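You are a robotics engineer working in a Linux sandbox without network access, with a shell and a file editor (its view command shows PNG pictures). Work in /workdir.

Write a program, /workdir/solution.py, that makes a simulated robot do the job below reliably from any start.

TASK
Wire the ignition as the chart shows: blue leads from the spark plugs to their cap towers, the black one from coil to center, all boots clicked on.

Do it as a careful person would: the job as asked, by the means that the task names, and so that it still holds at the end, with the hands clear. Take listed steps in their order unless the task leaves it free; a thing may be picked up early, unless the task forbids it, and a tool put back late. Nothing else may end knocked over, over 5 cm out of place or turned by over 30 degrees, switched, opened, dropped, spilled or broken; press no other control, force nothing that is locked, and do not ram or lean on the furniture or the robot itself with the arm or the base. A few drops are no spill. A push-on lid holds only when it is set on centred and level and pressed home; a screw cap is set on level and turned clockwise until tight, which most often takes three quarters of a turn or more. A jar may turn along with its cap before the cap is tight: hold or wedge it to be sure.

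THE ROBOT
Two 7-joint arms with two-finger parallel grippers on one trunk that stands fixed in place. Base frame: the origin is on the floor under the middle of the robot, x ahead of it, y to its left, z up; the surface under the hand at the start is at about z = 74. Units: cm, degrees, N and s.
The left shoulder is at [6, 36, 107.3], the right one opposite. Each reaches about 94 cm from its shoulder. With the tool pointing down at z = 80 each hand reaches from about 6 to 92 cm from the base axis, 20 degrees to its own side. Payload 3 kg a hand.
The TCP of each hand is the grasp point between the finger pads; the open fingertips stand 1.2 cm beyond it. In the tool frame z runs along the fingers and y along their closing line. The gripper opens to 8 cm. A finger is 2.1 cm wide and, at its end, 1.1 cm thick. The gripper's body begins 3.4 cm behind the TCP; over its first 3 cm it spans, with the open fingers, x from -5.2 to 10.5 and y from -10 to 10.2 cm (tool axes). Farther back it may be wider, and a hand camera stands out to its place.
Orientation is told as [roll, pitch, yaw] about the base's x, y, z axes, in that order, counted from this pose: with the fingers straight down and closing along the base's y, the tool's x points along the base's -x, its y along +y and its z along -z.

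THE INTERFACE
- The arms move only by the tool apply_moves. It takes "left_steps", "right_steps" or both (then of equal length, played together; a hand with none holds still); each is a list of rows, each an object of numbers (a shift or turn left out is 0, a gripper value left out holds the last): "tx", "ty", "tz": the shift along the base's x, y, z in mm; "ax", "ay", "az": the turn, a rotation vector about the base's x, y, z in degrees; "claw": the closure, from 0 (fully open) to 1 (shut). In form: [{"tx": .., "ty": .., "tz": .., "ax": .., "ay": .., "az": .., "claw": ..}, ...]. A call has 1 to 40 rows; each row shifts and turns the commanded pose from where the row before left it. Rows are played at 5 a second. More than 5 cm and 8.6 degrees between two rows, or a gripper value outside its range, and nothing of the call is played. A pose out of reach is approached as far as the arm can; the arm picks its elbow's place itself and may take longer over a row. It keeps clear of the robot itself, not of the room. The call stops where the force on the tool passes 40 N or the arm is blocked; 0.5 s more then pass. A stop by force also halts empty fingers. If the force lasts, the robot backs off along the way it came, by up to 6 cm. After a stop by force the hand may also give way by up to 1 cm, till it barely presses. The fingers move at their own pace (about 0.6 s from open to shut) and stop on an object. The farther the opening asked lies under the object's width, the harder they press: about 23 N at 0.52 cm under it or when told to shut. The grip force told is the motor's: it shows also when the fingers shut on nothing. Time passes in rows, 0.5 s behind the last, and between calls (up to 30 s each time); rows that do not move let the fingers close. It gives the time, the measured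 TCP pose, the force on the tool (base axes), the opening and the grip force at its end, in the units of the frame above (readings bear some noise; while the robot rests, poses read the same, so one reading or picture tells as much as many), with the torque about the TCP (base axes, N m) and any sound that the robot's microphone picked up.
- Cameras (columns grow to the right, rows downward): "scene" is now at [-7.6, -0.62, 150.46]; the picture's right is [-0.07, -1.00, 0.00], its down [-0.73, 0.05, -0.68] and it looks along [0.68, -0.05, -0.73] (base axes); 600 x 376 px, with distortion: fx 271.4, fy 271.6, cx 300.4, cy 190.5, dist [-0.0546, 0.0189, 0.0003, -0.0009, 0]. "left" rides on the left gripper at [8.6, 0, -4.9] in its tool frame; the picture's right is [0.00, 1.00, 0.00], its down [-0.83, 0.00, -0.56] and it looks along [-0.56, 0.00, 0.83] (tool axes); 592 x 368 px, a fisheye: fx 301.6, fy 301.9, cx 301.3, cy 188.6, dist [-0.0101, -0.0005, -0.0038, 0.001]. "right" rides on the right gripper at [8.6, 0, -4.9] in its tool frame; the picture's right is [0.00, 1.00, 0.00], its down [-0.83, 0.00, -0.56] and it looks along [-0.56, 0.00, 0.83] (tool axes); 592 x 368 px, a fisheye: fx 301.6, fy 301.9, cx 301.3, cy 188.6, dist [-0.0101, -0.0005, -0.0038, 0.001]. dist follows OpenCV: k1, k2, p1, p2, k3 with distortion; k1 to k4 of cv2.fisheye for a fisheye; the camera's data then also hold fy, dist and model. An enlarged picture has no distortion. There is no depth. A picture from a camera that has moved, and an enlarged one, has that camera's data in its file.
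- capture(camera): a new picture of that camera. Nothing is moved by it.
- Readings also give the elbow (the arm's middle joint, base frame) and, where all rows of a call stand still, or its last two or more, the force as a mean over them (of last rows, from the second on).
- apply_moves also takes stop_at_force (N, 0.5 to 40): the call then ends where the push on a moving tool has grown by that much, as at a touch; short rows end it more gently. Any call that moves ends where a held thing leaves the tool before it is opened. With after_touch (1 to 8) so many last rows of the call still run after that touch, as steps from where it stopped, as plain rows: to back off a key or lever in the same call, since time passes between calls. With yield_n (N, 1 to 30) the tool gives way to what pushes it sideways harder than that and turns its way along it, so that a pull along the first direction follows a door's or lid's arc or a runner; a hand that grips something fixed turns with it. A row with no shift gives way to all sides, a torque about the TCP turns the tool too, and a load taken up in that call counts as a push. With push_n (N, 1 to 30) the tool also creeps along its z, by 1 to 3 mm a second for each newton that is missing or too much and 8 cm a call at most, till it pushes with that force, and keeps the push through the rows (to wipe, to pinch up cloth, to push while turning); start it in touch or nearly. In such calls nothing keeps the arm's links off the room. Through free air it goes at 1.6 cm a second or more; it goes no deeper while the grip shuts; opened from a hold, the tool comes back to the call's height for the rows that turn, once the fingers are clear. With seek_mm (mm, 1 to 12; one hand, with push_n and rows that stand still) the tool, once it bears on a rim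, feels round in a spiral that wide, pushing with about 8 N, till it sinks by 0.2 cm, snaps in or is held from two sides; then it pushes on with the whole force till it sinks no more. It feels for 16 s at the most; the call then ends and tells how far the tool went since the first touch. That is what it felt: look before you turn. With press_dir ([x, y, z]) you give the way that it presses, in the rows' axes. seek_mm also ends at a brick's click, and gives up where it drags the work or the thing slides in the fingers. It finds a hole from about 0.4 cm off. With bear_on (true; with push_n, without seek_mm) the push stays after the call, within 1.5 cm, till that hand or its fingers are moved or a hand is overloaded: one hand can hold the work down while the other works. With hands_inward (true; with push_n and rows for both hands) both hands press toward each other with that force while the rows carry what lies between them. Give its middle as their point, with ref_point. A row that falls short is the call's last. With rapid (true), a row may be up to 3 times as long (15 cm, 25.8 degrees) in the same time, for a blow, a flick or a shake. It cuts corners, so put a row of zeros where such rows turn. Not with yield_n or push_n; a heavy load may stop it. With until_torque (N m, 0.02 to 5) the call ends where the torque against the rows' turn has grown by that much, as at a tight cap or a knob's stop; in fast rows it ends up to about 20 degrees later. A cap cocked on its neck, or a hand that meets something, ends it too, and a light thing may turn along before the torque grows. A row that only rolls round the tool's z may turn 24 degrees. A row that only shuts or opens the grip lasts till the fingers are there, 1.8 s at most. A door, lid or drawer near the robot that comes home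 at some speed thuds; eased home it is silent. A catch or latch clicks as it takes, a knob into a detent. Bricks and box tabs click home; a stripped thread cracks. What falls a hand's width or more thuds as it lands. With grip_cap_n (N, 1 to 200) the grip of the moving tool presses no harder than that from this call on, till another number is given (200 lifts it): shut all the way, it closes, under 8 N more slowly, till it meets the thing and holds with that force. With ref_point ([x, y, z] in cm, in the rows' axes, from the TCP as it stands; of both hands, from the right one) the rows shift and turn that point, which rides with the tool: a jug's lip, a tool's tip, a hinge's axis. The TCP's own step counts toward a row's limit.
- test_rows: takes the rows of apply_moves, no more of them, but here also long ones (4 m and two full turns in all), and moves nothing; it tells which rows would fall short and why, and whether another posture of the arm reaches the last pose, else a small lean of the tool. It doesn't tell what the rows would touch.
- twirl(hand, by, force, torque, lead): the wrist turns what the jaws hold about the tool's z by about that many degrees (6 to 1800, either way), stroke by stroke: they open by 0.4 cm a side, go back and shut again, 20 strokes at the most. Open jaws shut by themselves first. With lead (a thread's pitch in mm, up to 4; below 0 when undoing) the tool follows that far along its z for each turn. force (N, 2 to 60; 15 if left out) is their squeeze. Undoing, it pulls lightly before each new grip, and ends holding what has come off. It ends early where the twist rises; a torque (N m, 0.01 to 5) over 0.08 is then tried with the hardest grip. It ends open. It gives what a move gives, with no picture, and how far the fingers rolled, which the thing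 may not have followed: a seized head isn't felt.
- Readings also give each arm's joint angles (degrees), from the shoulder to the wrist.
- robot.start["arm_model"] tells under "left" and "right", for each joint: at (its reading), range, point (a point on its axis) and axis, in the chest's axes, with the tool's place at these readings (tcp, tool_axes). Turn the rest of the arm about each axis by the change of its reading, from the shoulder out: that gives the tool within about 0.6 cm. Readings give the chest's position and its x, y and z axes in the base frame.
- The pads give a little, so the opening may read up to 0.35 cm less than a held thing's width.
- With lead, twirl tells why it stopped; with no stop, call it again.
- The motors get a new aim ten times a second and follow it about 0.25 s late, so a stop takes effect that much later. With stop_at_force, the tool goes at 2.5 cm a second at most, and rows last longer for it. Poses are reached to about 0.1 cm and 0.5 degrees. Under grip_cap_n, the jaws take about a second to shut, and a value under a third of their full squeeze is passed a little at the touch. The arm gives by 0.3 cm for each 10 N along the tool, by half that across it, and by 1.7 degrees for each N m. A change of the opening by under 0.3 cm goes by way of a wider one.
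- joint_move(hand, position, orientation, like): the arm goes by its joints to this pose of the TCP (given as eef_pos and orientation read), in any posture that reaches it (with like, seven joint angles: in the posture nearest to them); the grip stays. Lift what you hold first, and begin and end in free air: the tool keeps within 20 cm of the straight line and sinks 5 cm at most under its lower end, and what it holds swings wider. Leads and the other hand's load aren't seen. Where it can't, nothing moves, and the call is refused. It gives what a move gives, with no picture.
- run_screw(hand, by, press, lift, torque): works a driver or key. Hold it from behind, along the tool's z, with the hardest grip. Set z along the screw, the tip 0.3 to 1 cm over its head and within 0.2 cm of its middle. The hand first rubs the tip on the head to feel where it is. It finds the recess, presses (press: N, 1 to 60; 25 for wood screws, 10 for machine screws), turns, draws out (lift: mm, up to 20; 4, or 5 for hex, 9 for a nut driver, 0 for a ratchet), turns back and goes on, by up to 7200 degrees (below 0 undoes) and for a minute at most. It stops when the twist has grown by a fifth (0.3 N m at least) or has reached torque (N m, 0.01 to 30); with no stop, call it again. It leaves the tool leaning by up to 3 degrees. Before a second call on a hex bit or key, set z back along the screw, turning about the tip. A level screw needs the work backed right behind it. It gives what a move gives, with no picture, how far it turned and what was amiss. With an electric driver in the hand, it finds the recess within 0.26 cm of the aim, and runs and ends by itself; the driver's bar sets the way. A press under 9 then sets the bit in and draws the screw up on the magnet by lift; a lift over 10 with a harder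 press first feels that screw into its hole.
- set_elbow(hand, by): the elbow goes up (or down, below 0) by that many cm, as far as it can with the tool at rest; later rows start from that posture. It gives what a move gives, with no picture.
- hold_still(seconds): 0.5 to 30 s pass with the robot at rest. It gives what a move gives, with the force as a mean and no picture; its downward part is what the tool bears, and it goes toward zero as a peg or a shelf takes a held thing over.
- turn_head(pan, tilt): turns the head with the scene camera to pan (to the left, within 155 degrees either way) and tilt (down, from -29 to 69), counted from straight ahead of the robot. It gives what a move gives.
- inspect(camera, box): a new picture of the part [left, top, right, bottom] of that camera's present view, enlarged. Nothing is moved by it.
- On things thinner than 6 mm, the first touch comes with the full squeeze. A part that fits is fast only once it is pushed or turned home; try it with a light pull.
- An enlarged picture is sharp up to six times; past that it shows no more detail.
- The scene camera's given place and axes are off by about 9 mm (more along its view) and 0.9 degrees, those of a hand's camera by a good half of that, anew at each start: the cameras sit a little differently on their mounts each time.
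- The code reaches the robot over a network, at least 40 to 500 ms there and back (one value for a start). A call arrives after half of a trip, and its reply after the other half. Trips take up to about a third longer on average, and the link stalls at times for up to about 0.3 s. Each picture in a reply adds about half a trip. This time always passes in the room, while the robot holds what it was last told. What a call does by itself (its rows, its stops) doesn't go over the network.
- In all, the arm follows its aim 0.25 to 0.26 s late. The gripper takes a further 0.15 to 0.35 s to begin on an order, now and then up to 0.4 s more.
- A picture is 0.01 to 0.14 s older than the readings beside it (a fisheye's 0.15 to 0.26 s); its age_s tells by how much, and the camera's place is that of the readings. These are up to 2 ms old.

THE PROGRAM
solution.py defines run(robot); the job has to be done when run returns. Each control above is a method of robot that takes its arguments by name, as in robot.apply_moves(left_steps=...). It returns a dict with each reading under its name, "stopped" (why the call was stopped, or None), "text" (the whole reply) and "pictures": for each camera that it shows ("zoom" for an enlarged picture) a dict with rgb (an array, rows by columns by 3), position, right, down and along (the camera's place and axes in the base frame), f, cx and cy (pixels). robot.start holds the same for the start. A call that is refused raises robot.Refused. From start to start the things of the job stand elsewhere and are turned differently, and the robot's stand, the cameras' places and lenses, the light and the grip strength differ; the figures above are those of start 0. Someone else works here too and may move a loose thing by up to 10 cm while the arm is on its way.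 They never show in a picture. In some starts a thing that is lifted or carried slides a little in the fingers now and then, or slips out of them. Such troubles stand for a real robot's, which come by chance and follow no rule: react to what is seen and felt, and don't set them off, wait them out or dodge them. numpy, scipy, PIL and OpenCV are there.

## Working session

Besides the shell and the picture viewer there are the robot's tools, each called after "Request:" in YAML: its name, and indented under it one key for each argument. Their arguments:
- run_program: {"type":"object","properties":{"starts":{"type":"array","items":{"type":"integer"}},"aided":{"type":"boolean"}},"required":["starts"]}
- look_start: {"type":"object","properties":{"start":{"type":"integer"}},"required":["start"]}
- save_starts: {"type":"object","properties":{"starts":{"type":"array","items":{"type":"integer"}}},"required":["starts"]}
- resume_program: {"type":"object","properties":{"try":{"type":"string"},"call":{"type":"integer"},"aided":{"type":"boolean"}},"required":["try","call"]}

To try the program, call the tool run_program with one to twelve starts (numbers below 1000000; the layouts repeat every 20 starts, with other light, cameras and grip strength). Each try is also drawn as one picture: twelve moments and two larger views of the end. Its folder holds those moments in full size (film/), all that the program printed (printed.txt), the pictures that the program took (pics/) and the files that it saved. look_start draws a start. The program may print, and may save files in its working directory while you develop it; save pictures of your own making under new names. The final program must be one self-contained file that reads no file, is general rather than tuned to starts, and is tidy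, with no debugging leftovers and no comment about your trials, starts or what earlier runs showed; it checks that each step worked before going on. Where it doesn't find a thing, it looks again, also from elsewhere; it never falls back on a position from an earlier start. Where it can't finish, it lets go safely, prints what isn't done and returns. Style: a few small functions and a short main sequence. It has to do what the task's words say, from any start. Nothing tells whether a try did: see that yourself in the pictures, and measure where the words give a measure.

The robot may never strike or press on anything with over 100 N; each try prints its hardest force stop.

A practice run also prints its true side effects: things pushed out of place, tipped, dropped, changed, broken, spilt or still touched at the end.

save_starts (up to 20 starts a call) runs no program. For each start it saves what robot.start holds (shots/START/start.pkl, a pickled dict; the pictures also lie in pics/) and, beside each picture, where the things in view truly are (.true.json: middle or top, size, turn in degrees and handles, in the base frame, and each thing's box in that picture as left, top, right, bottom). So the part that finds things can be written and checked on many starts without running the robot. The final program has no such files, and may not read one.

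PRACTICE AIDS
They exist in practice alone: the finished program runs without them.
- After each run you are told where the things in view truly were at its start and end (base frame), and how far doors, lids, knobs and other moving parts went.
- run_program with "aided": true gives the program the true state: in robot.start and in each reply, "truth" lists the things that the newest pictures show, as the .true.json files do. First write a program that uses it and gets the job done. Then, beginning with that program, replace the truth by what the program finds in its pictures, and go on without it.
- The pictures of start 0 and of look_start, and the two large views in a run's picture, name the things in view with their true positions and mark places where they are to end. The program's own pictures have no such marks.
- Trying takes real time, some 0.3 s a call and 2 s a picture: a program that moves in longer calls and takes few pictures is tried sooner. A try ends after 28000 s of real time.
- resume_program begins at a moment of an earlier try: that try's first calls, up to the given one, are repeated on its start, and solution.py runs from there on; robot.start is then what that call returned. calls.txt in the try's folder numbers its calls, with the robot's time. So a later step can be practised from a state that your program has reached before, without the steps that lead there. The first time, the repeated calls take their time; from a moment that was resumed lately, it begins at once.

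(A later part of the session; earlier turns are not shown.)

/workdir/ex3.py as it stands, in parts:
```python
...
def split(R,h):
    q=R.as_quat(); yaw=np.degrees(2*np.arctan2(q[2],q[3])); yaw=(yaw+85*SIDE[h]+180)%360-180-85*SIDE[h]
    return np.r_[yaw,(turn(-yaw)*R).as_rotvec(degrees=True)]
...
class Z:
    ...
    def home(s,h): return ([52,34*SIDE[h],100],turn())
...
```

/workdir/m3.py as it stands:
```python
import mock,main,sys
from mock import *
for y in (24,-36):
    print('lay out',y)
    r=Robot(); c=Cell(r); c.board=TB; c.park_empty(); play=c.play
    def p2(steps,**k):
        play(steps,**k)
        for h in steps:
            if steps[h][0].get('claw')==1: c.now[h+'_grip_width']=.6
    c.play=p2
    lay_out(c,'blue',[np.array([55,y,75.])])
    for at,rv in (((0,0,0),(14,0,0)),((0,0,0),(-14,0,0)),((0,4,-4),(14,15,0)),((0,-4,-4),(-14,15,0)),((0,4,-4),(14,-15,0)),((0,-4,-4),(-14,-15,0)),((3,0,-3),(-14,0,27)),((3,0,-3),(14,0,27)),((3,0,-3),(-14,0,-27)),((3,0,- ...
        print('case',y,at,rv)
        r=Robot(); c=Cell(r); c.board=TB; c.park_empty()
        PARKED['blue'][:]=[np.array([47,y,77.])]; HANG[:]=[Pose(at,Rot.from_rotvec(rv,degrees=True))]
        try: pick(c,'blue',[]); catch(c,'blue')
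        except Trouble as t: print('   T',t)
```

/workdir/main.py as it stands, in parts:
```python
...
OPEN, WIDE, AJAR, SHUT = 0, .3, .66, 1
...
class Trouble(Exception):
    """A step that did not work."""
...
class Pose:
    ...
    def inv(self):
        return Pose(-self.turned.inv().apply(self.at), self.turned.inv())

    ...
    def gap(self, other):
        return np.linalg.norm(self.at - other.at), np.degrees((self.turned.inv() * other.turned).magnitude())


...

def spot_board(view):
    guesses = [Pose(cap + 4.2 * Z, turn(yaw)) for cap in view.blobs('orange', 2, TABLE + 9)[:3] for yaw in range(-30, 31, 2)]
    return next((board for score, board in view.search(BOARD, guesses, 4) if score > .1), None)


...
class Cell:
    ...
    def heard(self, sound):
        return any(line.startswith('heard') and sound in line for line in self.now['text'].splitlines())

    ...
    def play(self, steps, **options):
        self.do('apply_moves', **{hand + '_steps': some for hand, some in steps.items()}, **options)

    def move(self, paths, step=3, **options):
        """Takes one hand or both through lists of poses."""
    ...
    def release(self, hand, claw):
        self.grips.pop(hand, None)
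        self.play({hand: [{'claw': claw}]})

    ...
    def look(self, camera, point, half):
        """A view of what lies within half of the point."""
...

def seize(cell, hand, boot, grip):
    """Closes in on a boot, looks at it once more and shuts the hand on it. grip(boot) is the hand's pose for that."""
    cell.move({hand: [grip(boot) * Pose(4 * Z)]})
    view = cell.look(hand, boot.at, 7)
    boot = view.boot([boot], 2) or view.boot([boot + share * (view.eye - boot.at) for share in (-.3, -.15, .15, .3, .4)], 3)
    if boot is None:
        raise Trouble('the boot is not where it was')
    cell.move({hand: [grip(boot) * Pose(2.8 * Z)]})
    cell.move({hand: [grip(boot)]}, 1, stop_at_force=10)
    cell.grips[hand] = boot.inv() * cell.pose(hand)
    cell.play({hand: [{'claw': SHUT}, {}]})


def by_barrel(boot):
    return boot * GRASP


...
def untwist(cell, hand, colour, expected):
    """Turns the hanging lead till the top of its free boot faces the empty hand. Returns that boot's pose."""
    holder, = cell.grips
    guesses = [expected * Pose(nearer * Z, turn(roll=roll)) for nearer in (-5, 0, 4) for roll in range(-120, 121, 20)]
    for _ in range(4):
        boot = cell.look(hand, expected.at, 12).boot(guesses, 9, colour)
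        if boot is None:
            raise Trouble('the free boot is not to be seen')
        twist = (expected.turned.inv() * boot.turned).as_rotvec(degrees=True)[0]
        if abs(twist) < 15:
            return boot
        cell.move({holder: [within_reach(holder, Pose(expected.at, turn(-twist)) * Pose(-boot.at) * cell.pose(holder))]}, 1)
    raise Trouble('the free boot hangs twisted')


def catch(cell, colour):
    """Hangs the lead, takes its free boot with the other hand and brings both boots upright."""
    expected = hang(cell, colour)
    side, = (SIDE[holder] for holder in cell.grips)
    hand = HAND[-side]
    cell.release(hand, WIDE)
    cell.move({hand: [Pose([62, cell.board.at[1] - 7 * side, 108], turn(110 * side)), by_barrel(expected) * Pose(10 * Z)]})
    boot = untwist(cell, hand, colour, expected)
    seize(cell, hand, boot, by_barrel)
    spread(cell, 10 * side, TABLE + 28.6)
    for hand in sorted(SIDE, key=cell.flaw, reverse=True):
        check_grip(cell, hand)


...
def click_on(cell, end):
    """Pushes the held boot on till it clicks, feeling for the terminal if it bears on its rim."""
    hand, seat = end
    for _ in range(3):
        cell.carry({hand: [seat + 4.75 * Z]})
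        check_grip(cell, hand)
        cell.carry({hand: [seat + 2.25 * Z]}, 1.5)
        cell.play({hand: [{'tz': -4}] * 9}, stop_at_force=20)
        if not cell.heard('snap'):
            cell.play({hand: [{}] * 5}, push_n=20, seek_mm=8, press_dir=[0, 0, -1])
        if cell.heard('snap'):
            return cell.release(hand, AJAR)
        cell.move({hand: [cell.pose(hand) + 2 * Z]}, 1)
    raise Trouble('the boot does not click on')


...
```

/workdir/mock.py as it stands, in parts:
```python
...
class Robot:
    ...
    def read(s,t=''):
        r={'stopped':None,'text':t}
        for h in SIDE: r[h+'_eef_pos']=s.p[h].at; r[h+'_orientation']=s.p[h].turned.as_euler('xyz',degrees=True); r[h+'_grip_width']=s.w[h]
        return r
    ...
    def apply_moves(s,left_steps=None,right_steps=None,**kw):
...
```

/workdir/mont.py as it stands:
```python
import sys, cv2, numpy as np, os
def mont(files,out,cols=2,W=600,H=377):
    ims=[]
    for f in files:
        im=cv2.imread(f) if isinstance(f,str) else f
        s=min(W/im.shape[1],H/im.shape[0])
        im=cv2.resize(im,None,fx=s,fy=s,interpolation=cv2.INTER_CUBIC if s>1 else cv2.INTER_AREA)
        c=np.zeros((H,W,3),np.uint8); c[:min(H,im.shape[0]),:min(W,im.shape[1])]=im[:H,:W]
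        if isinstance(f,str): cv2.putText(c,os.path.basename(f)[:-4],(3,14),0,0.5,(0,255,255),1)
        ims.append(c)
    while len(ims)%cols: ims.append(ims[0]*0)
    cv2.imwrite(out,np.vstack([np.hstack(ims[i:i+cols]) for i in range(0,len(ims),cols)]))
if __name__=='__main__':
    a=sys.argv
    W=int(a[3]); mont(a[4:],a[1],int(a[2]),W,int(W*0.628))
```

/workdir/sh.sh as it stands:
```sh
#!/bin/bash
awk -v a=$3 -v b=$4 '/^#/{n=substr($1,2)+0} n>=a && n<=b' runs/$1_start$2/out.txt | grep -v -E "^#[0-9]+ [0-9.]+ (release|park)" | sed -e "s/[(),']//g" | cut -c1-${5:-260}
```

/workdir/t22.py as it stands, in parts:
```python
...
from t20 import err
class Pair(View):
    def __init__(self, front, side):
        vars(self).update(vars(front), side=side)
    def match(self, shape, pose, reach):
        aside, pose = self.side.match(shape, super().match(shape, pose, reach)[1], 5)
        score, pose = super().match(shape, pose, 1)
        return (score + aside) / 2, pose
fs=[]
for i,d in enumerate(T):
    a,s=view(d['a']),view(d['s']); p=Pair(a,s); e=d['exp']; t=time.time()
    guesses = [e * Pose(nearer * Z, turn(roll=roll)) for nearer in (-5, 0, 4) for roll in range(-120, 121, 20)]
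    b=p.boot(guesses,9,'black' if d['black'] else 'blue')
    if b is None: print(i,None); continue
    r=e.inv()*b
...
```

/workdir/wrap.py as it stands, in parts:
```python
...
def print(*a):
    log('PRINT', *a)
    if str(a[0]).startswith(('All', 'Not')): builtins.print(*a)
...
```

View /workdir/m.jpg

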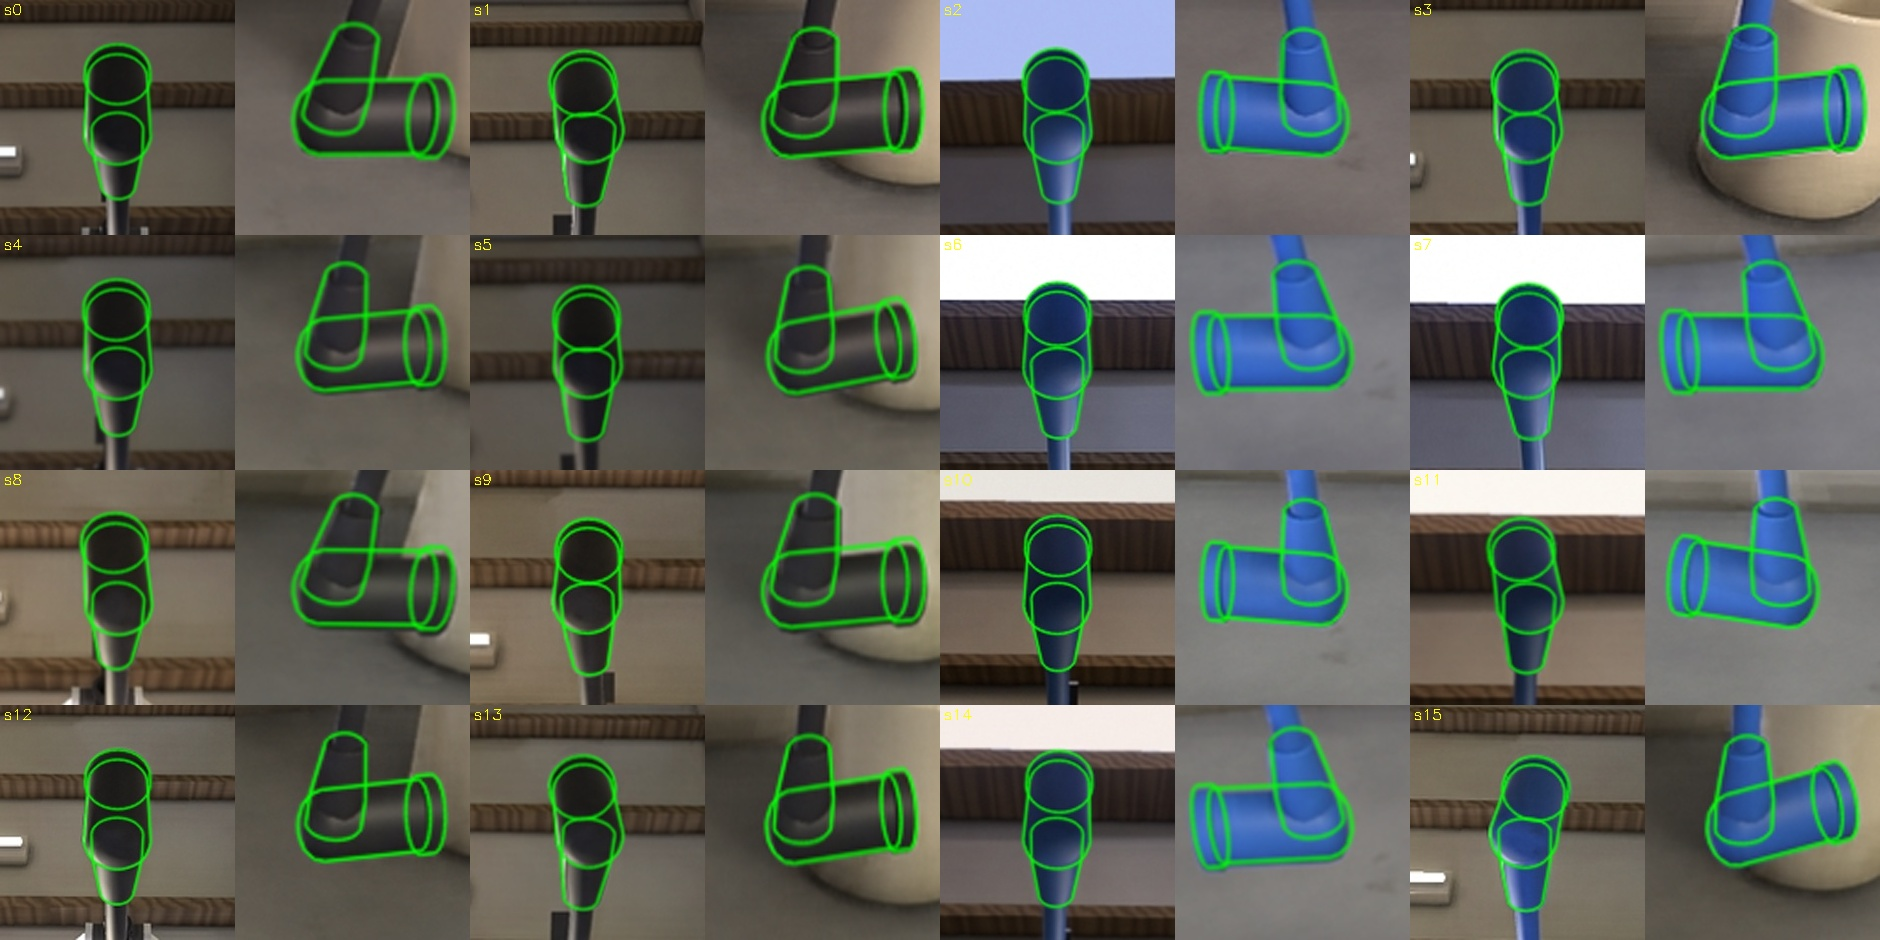

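```bash
cd /workdir && python3 - <<'E'
s=open('main.py').read()
s=s.replace('''def spot_board(view):''','''class Pair(View):
    """A view backed by one from the side, which shows how far off a thing is and how it leans."""

    def __init__(self, front, side):
        vars(self).update(vars(front), side=side)

    def match(self, shape, pose, reach):
        aside, pose = self.side.match(shape, super().match(shape, pose, reach)[1], 5)
        score, pose = super().match(shape, pose, 1)
        return (score + aside) / 1.8, pose


def spot_board(view):''')
old=s[s.index('def seize('):s.index('def by_barrel')]
new='''def grab(cell, hand, boot, grip):
    """Shuts the hand on a boot. grip(boot) is the hand's pose for that."""
    cell.move({hand: [grip(boot) * Pose(2.8 * Z)]})
    cell.move({hand: [grip(boot)]}, 1, stop_at_force=10)
    cell.grips[hand] = boot.inv() * cell.pose(hand)
    cell.play({hand: [{'claw': SHUT}, {}]})


def seize(cell, hand, boot, grip):
    """Closes in on a boot, looks at it once more and grabs it."""
    cell.move({hand: [grip(boot) * Pose(4 * Z)]})
    view = cell.look(hand, boot.at, 7)
    boot = view.boot([boot], 2) or view.boot([boot + share * (view.eye - boot.at) for share in (-.3, -.15, .15, .3, .4)], 3)
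    if boot is None:
        raise Trouble('the boot is not where it was')
    grab(cell, hand, boot, grip)


'''
s=s.replace(old,new)
s=s.replace('''        boot = cell.look(hand, expected.at, 12).boot(guesses, 9, colour)
''','''        front, side = (cell.look(camera, expected.at, 12) for camera in (hand, 'scene'))
        boot = Pair(front, side).boot(guesses, 9, colour) or front.boot(guesses, 9, colour)
''')
s=s.replace('''    boot = untwist(cell, hand, colour, expected)
    seize(cell, hand, boot, by_barrel)
''','''    boot = untwist(cell, hand, colour, expected)
    cell.move({hand: [by_barrel(boot) * Pose(5 * Z)]})
    grab(cell, hand, boot, by_barrel)
''')
open('main.py','w').write(s)
E
cat > solution.py <<'E'
def run(robot):
    def show(n, r):
        print(n, r['left_eef_pos'], r['left_orientation'], r['left_ft_force'], r['left_torque'], r['left_grip_width'], [l for l in r['text'].split('\n') if 'stop' in l or 'heard' in l])
        return 'snap' in r['text']
    show('start', robot.start)
    if show('push', robot.apply_moves(left_steps=[{'tz': -4}] * 9, stop_at_force=20)): return
    for i in range(12):
        r = robot.apply_moves(left_steps=[{'tz': -1}, {}, {}])
        if i in (3, 6): robot.inspect(camera='scene', box=[240, 170, 330, 240]); robot.capture(camera='left'); robot.capture(camera='right')
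        if show(i, r): return
E
python3 -c "import solution" && sed -n 353,358p runs/022_start23/calls.txt | cut -c1-200
```

```text
353 688.0 s capture
354 688.5 s inspect
355 692.8 s apply_moves
356 695.3 s apply_moves
357 701.6 s apply_moves
358 703.0 s apply_moves
```

Request:
resume_program:
  try: "022_start23"
  call: 355

```text
start 23: the program ran to its end; ended at 706 s after 19 calls; force stops 0; side effects: spark lead a is still touched; spark lead b is still touched; picture: runs/024_start23/film.png
truly, at the start (base frame, cm): blue spark lead middle [64.0, 16.5, 75.6]; blue lead boot middle [80.4, 16.5, 76.3], turned 180.0 degrees; blue lead boot middle [47.6, 16.5, 76.3], turned 0.0 degrees; blue spark lead middle [64.0, 21.3, 75.6]; blue lead boot middle [80.4, 21.3, 76.3], turned 180.0 degrees; blue lead boot middle [47.6, 21.3, 76.3], turned 0.0 degrees; blue spark lead middle [64.0, 26.1, 75.6]; blue lead boot middle [80.4, 26.1, 76.3], turned 180.0 degrees; blue lead boot middle [47.6, 26.1, 76.3], turned 0.0 degrees; blue spark lead middle [64.0, 30.9, 75.6]; blue lead boot middle [80.4, 30.9, 76.3], turned 180.0 degrees; blue lead boot middle [47.6, 30.9, 76.3], turned 0.0 degrees; blue spark lead middle [64.0, -33.8, 75.6]; blue lead boot middle [80.4, -33.8, 76.3], turned 180.0 degrees; blue lead boot middle [47.6, -33.8, 76.3], turned 0.0 degrees; blue spark lead middle [64.0, -38.6, 75.6]
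truly, at the end (base frame, cm): blue spark lead middle [63.3, -9.0, 84.5]; blue lead boot middle [56.0, 1.6, 82.0], turned -27.0 degrees; blue lead boot middle [69.3, -10.7, 87.1], turned -105.0 degrees; blue spark lead middle [64.0, -1.4, 85.2]; blue lead boot middle [69.3, 0.6, 87.1], turned 107.0 degrees; blue lead boot middle [56.0, -11.6, 82.0], turned 32.0 degrees; blue spark lead middle [69.1, -17.1, 85.0]; blue lead boot middle [56.1, -16.4, 81.9], turned 8.0 degrees; blue lead boot middle [73.9, -8.2, 87.1], turned -78.0 degrees; blue spark lead middle [67.3, 3.8, 83.5]; blue lead boot middle [73.8, -1.9, 87.1], turned 100.0 degrees; blue lead boot middle [56.1, -2.5, 82.0], turned 22.0 degrees; blue spark lead middle [64.0, -33.8, 75.6]; blue lead boot middle [80.4, -33.8, 76.3], turned 180.0 degrees; blue lead boot middle [47.6, -33.8, 76.3], turned 0.0 degrees; blue spark lead middle [65.6, -0.1, 90.5]
start [55.82, 6.87, 84.29] [-0.3, -13.3, 28.8] [0.0, -0.3, 1.0] [0.01, 0.01, -0.05] 1.74 []
push [55.94, 6.72, 82.37] [-0.2, -13.1, 28.7] [0.1, 0.8, 0.9] [-0.01, 0.04, -0.03] 1.74 ["stopped in row 8 (left hand): the force on the tool changed by as much as was asked; the commanded pose now lies on the row's line, as far along as the tool got"]
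0 [55.94, 6.72, 82.37] [-0.2, -13.2, 28.7] [-0.7, 2.8, 3.2] [0.02, 0.04, -0.06] 1.74 []
1 [55.94, 6.72, 82.37] [-0.2, -13.2, 28.7] [-0.7, 3.1, 3.5] [0.02, 0.03, -0.09] 1.74 []
2 [55.94, 6.72, 82.37] [-0.4, -13.2, 28.7] [1.5, 1.6, 6.0] [-0.01, 0.09, -0.09] 1.74 []
3 [55.94, 6.72, 82.37] [-0.3, -13.1, 28.7] [-1.9, 1.9, 8.8] [-0.02, 0.13, -0.08] 1.74 []
4 [55.94, 6.72, 82.37] [-0.3, -13.1, 28.7] [-3.4, 3.0, 11.3] [0.01, 0.19, -0.1] 1.74 []
5 [55.94, 6.72, 82.37] [-0.4, -13.2, 28.8] [-1.5, 2.9, 12.7] [0.03, 0.15, -0.12] 1.74 []
6 [55.94, 6.72, 82.37] [-0.4, -13.2, 28.8] [-2.9, 3.3, 15.1] [0.03, 0.13, -0.07] 1.74 []
7 [55.95, 6.72, 82.36] [-0.4, -13.1, 28.7] [-4.9, 5.3, 17.1] [0.06, 0.27, -0.09] 1.74 []
8 [55.95, 6.72, 82.36] [-0.4, -13.1, 28.7] [-5.0, 4.7, 17.2] [0.05, 0.21, -0.07] 1.74 []
9 [55.95, 6.72, 82.34] [-0.4, -13.1, 28.7] [-6.0, 6.1, 19.2] [0.06, 0.22, -0.08] 1.74 []
10 [55.95, 6.72, 82.32] [-0.5, -13.1, 28.8] [-2.1, 6.7, 21.7] [0.03, 0.26, -0.07] 1.74 []
11 [55.95, 6.7, 82.26] [-0.5, -13.1, 28.8] [-4.2, 6.0, 22.8] [0.03, 0.24, -0.07] 1.74 []
```

```bash
cd /workdir && cat > solution.py <<'E'
import numpy as np
def run(robot):
    def show(n, r):
        print(n, r['left_eef_pos'], r['left_orientation'], r['left_ft_force'], r['left_torque'], r['left_grip_width'], [l[:60] for l in r['text'].split('\n') if 'stop' in l or 'heard' in l])
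        return 'snap' in r['text']
    def truth():
        r = robot.capture(camera='left')
        print([(t['name'], t['centre'], t.get('yaw'), t.get('tilt')) for t in r['truth'] if np.linalg.norm(np.array(t['centre']) - [55.5, 6.5, 83]) < 4])
    show('start', robot.start); truth()
    if show('push', robot.apply_moves(left_steps=[{'tz': -4}] * 9, stop_at_force=20)): return
    truth()
    for f in 25, 30, 35:
        done = show(f, robot.apply_moves(left_steps=[{'tz': -4}] * 6, stop_at_force=f)); truth()
        if done: return
E
python3 -c "import solution"; ls runs/024_start23/pics | tail -12
```

```text
410_zoom.json
410_zoom.png
411_left.json
411_left.png
412_right.json
412_right.png
416_zoom.json
416_zoom.png
417_left.json
417_left.png
418_right.json
418_right.png
```

Request:
resume_program:
  try: "022_start23"
  call: 355
  aided: true

```text
start 23: the program ran to its end; ended at 695 s after 9 calls; force stops 0; side effects: spark lead a is still touched; spark lead b is still touched; picture: runs/025_start23/film.png
truly, at the start (base frame, cm): blue spark lead middle [64.0, 16.5, 75.6]; blue lead boot middle [80.4, 16.5, 76.3], turned 180.0 degrees; blue lead boot middle [47.6, 16.5, 76.3], turned 0.0 degrees; blue spark lead middle [64.0, 21.3, 75.6]; blue lead boot middle [80.4, 21.3, 76.3], turned 180.0 degrees; blue lead boot middle [47.6, 21.3, 76.3], turned 0.0 degrees; blue spark lead middle [64.0, 26.1, 75.6]; blue lead boot middle [80.4, 26.1, 76.3], turned 180.0 degrees; blue lead boot middle [47.6, 26.1, 76.3], turned 0.0 degrees; blue spark lead middle [64.0, 30.9, 75.6]; blue lead boot middle [80.4, 30.9, 76.3], turned 180.0 degrees; blue lead boot middle [47.6, 30.9, 76.3], turned 0.0 degrees; blue spark lead middle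 [64.0, -33.8, 75.6]; blue lead boot middle [80.4, -33.8, 76.3], turned 180.0 degrees; blue lead boot middle [47.6, -33.8, 76.3], turned 0.0 degrees; blue spark lead middle [64.0, -38.6, 75.6]
truly, at the end (base frame, cm): blue spark lead middle [63.3, -9.0, 84.5]; blue lead boot middle [56.0, 1.6, 82.0], turned -27.0 degrees; blue lead boot middle [69.3, -10.7, 87.1], turned -105.0 degrees; blue spark lead middle [64.0, -1.4, 85.2]; blue lead boot middle [69.3, 0.6, 87.1], turned 107.0 degrees; blue lead boot middle [56.0, -11.6, 82.0], turned 32.0 degrees; blue spark lead middle [69.1, -17.1, 85.0]; blue lead boot middle [56.1, -16.4, 81.9], turned 8.0 degrees; blue lead boot middle [73.9, -8.2, 87.1], turned -78.0 degrees; blue spark lead middle [67.3, 3.8, 83.5]; blue lead boot middle [73.8, -1.9, 87.1], turned 100.0 degrees; blue lead boot middle [56.1, -2.5, 82.0], turned 22.0 degrees; blue spark lead middle [64.0, -33.8, 75.6]; blue lead boot middle [80.4, -33.8, 76.3], turned 180.0 degrees; blue lead boot middle [47.6, -33.8, 76.3], turned 0.0 degrees; blue spark lead middle [65.6, -0.1, 90.4]
start [55.82, 6.88, 84.29] [-0.3, -13.3, 28.8] [0.0, -0.3, 1.0] [0.01, 0.01, -0.05] 1.73 []
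[]
push [55.91, 6.72, 82.38] [-0.2, -13.1, 28.7] [0.0, 0.2, 0.0] [0.0, 0.1, -0.03] 1.73 ['stopped in row 8 (left hand): the force on the tool changed ']
[]
25 [55.92, 6.71, 82.3] [-0.2, -13.1, 28.7] [-0.8, 1.1, 0.6] [-0.03, 0.1, -0.08] 1.73 ['stopped in row 4 (left hand): the force on the tool changed ']
[]
30 [55.93, 6.72, 82.27] [-0.3, -12.9, 28.6] [-0.7, 1.8, 1.1] [0.0, 0.1, -0.08] 1.73 ['stopped in row 5 (left hand): the force on the tool changed ']
[]
35 [55.98, 6.75, 82.07] [-0.5, -12.7, 28.7] [-0.7, 4.9, 1.4] [-0.04, 0.18, -0.1] 1.73 ['heard: snap', 'stopped in row 6 (left hand): the force on the tool changed ']
[]
```

```bash
cd /workdir && python3 -c "
from mont import mont
r='runs/024_start23/pics/'
mont([r+n+'.png' for n in ('416_zoom','417_left','418_right')],'m.jpg',3,600,380)"
```

```text
(no output)
```

View /workdir/m.jpg

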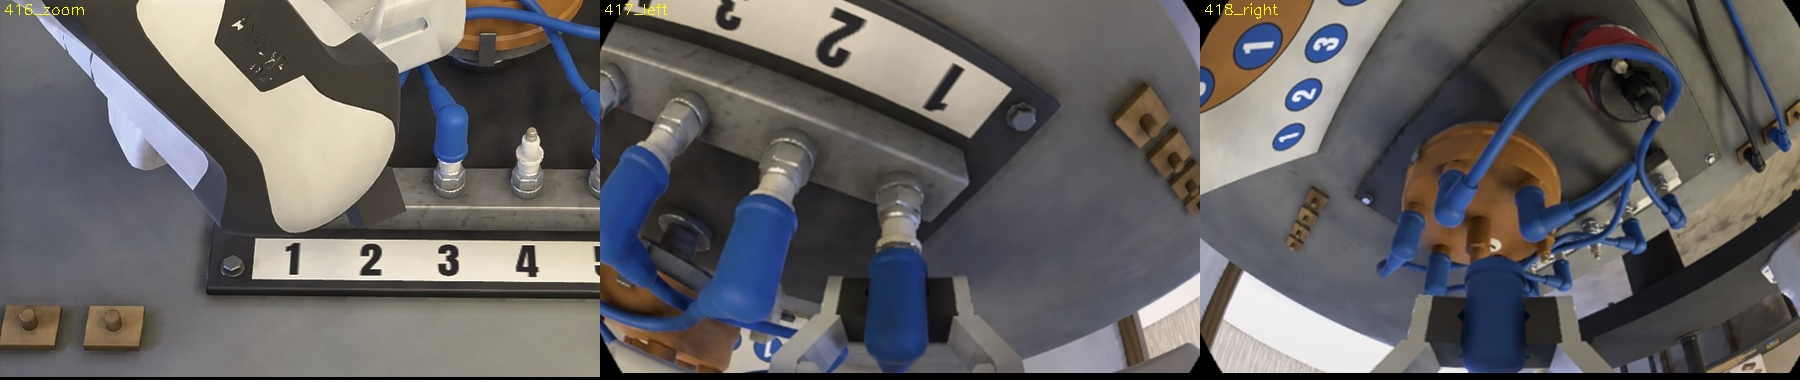

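```bash
cd /workdir && python3 - <<'E'
s=open('main.py').read()
s=s.replace('''    """Pushes the held boot on till it clicks, feeling for the terminal if it bears on its rim."""''','''    """Pushes the held boot on till it clicks: feeling for the terminal if it bears on its rim, harder if it is nearly home."""''')
s=s.replace('''        if cell.heard('snap'):
            return cell.release(hand, AJAR)
''','''        if not cell.heard('snap') and cell.boot(hand).gap(seat)[0] < .8:
            cell.play({hand: [{'tz': -3}] * 8}, stop_at_force=36)
        if cell.heard('snap'):
            return cell.release(hand, AJAR)
''')
open('main.py','w').write(s)
E
cat mock.py | head -70; ./sh.sh 022 26 385 410 220
```

```text
import main,k4,numpy as np,sys
from main import *
np.set_printoptions(precision=1,suppress=True,linewidth=200)
class Robot:
    class Refused(Exception): pass
    def __init__(s):
        s.p={'left':Pose([61,17,111.5]),'right':Pose([52.6,-34.5,105.3])}; s.w={h:8. for h in SIDE}
        s.q={'left':np.array([12.8,4.3,6.2,106.7,-.5,69.1,19.2]),'right':np.array([1.9,-12.6,0,135.6,0,57.1,1.9])}
        s.start=s.read(); s.n=0; s.rows=0
    def read(s,t=''):
        r={'stopped':None,'text':t}
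        for h in SIDE: r[h+'_eef_pos']=s.p[h].at; r[h+'_orientation']=s.p[h].turned.as_euler('xyz',degrees=True); r[h+'_grip_width']=s.w[h]
        return r
    def hold_still(s,seconds): return s.read()
    def joint_move(s,hand,position,orientation,like):
        s.p[hand]=Pose(position); s.q[hand]=k4.step(hand,np.array(like,float),s.p[hand].at,turn())[0]; return s.read()
    def apply_moves(s,left_steps=None,right_steps=None,**kw):
        t=''; s.n+=1
        for h,st in (('left',left_steps),('right',right_steps)):
            if not st: continue
            assert 1<=len(st)<=40; s.rows+=len(st)
            if kw.get('stop_at_force')==20: st=st[:6]; t='heard: snap'
            worst=0; m=99; rng=np.array(k4.M[h]['range'])
            for r in st:
                d=np.array([r.get(k,0) for k in('tx','ty','tz')])/10; a=np.array([r.get(k,0) for k in('ax','ay','az')])
                assert np.linalg.norm(d)<=5 and np.linalg.norm(a)<=8.6,r
                s.p[h]=Pose(s.p[h].at+d,Rot.from_rotvec(a,degrees=True)*s.p[h].turned)
                if 'claw' in r: s.w[h]=max(8*(1-r['claw']),1.75)
                s.q[h],e=k4.step(h,s.q[h],s.p[h].at,s.p[h].turned); worst=max(worst,e)
                mm=np.minimum(s.q[h]-rng[:,0],rng[:,1]-s.q[h])
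                if mm.min()<m: m=mm.min(); j=mm.argmin()+1
            if worst>.1 or m<4 or VERB:
                f=sys._getframe(1); names=[]
                while f: names.append(f.f_code.co_name); f=f.f_back
                print('  ',[n for n in names if n not in('do','play','move','carry','run','<module>','wire')],h,s.p[h].at,wrist(h,s.p[h].turned),'err %.2f margin %d j%d'%(worst,m,j),s.q[h].round().astype(int))
        return s.read(t)
VERB=len(sys.argv)>1
TB=Pose([69.5,-5,87.25]); PARKED={'blue':[np.array([47,y,77.2]) for y in(16.5,21.3,26.1,30.9,-33.8,-38.6)],'black':[np.array([47,-29,77.2])]}
class V:
    def __init__(s,point): s.point=point; s.eye=point+[0,0,10]
    def cables(s,c,m): return [Pose(m+[-8,-10*np.sign(m[1]),1.4],turn(y)) for y in (30,-150)]
    def boot(s,g,reach,colour=None,stiffness=0):
        if len(g)==39: return g[19]*(HANG.pop(0) if HANG else Pose())
        if len(g)>20:
            for l in PARKED.values(): l[:]=[p for p in l if np.linalg.norm(p-s.point)>2]
            return LYING.pop(0)(s.point) if LYING else Pose([*s.point[:2],77.2])
        return g[len(g)//2]
    def share(s,c,p): return 1
    def blobs(s,c,size,h): return list(PARKED[c])
LYING=[]; HANG=[]
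main.Cell.look=lambda s,c,p,h:V(np.array(p))
main.spot_board=lambda v:TB
main.adjust=lambda *a:(TB,0)
main.read_chart=lambda v,b:[0,4,2,5,1,3]
w=main.wire
def wire(c,l): print(l.name,l.first.hand,l.first.seat.at,round(l.first.seat.yaw()),l.second.seat.at,round(l.second.seat.yaw())); w(c,l)
main.wire=wire
if __name__=='__main__':
    r=Robot(); main.run(r); print(r.n,r.rows)
#388 632.1 seize<pick r [46.8 -33.95 79.43] [0 -6 0] [0 1 0] 2.71 0
#389 633.8 seize<pick r [47.17 -33.89 76.72] [-1 -6 0] [0 0 1] 2.71 0
#390 635.2 seize<pick r [47.17 -33.88 76.72] [-1 -6 0] [-2 0 1] 1.74 39
#391 636.9 draw_up<pick r [47.17 -33.88 79.73] [-1 -6 0] [0 -1 -1] 1.74 40
#392 644.1 hang<catch r [58.3 -39.76 133.59] [0 -7 90] [1 0 0] 1.73 39
#394 652.0 catch l [58.0 -18.88 104.16] [-180 -79 90] [1 0 1] 5.61 0
   FIT 397 untwist<catch left score 0.56 [ 57.9  -30.05 107.4 ] [-28. -82. -62.] vs guess [ 1.27 -0.07 -1.89] [ 0.3 11.4  4. ]  6.9s
#398 660.5 seize<catch l [57.85 -26.64 107.27] [-83 -86 -6] [0 0 -1] 5.61 0
   FIT 401 seize<catch left score 0.52 [ 58.28 -29.46 107.23] [-11. -63. -84.] vs guess [-0.22  0.39  0.57] [-5.  19.8 -0.2]  2.5s
#402 665.0 seize<catch l [58.55 -27.14 107.95] [-16 -69 -79] [0 0 -1] 5.61 0
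#403 666.7 seize<catch l [58.17 -29.88 107.06] [-15 -70 -81] [0 0 -1] 5.61 0
#404 668.3 seize<catch l [58.15 -29.89 107.05] [-15 -70 -81] [0 0 0] 1.73 39
#405 671.9 spread<catch l [59.95 -1.58 101.95] [0 -7 -90] [0 1 1] 1.78 39 r [59.87 -28.11 102.16] [0 -7 90] [0 0 0] 1.73 39
   FIT 408 check_grip<catch right score 0.53 [ 59.85 -28.14 102.7 ] [ 1. -1. 91.] vs guess [ 0.12 -0.06  0.05] [ 0.6 -0.4  1.4]  2.9s
   FIT 411 check_grip<catch left score 0.33 [ 59.95  -1.44 102.34] [  0.  -3. -87.] vs guess [-0.13 -0.03 -0.07] [-0.1 -2.5  2.7]  2.5s
   FIT 411 check_grip<catch left score 0.41 [ 59.71  -0.67 102.44] [  9. -45. -91.] vs guess [-0.91 -0.28  0.03] [  7.3 -44.4   2.6]  24.0s
PRINT lead 4: the left hand needs a better grip
```

```bash
cd /workdir && sed -i 's/^main.spot_board=/main.Pair=lambda a,b:a\nmain.spot_board=/' mock.py && python3 mock.py && python3 m3.py | tail -25; cat main.py wrap.py > solution.py && python3 -c "import solution" && echo ok
```

```text
lead 3 left [55.5 -2.7 83. ] 28 [73.8 -2.5 88.1] 105
lead 6 right [ 55.5 -16.5  83. ] 8 [73.8 -7.5 88.1] -80
lead 5 left [ 55.5 -11.9  83. ] 28 [69.5  0.  88.1] 105
lead 2 right [55.5  1.9 83. ] -28 [ 69.5 -10.   88.1] -105
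lead 1 left [55.5  6.5 83. ] 28 [65.2 -2.5 88.1] 105
lead 4 right [55.5 -7.3 83. ] -27 [65.2 -7.5 88.1] -105
coil lead left [69.5 -5.  90. ] -110 [ 70.5 -19.5  88.8] 180
All seven leads are clicked on.
232 1770
case 24 (0, 4, -4) (14, 15, 0)
case 24 (0, -4, -4) (-14, 15, 0)
case 24 (0, 4, -4) (14, -15, 0)
case 24 (0, -4, -4) (-14, -15, 0)
case 24 (3, 0, -3) (-14, 0, 27)
case 24 (3, 0, -3) (14, 0, 27)
case 24 (3, 0, -3) (-14, 0, -27)
case 24 (3, 0, -3) (14, 0, -27)
case 24 (-3, 4, -5) (80, 0, 0)
   ['untwist', 'catch'] left [ 61.4  16.8 136.1] [-170.   -0.   -7.   -0.] err 0.60 margin 26 j4 [   8   29   21   33   -7  125 -146]
case 24 (-3, -4, -5) (-80, 0, 0)
lay out -36
case -36 (0, 0, 0) (14, 0, 0)
case -36 (0, 0, 0) (-14, 0, 0)
case -36 (0, 4, -4) (14, 15, 0)
case -36 (0, -4, -4) (-14, 15, 0)
case -36 (0, 4, -4) (14, -15, 0)
case -36 (0, -4, -4) (-14, -15, 0)
case -36 (3, 0, -3) (-14, 0, 27)
case -36 (3, 0, -3) (14, 0, 27)
case -36 (3, 0, -3) (-14, 0, -27)
case -36 (3, 0, -3) (14, 0, -27)
case -36 (-3, 4, -5) (80, 0, 0)
case -36 (-3, -4, -5) (-80, 0, 0)
   ['untwist', 'catch'] right [ 63.8 -25.7 136.1] [170.   0.  -7.  -0.] err 0.74 margin 20 j4 [   6   26    5   36    0  124 -159]
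ok
```

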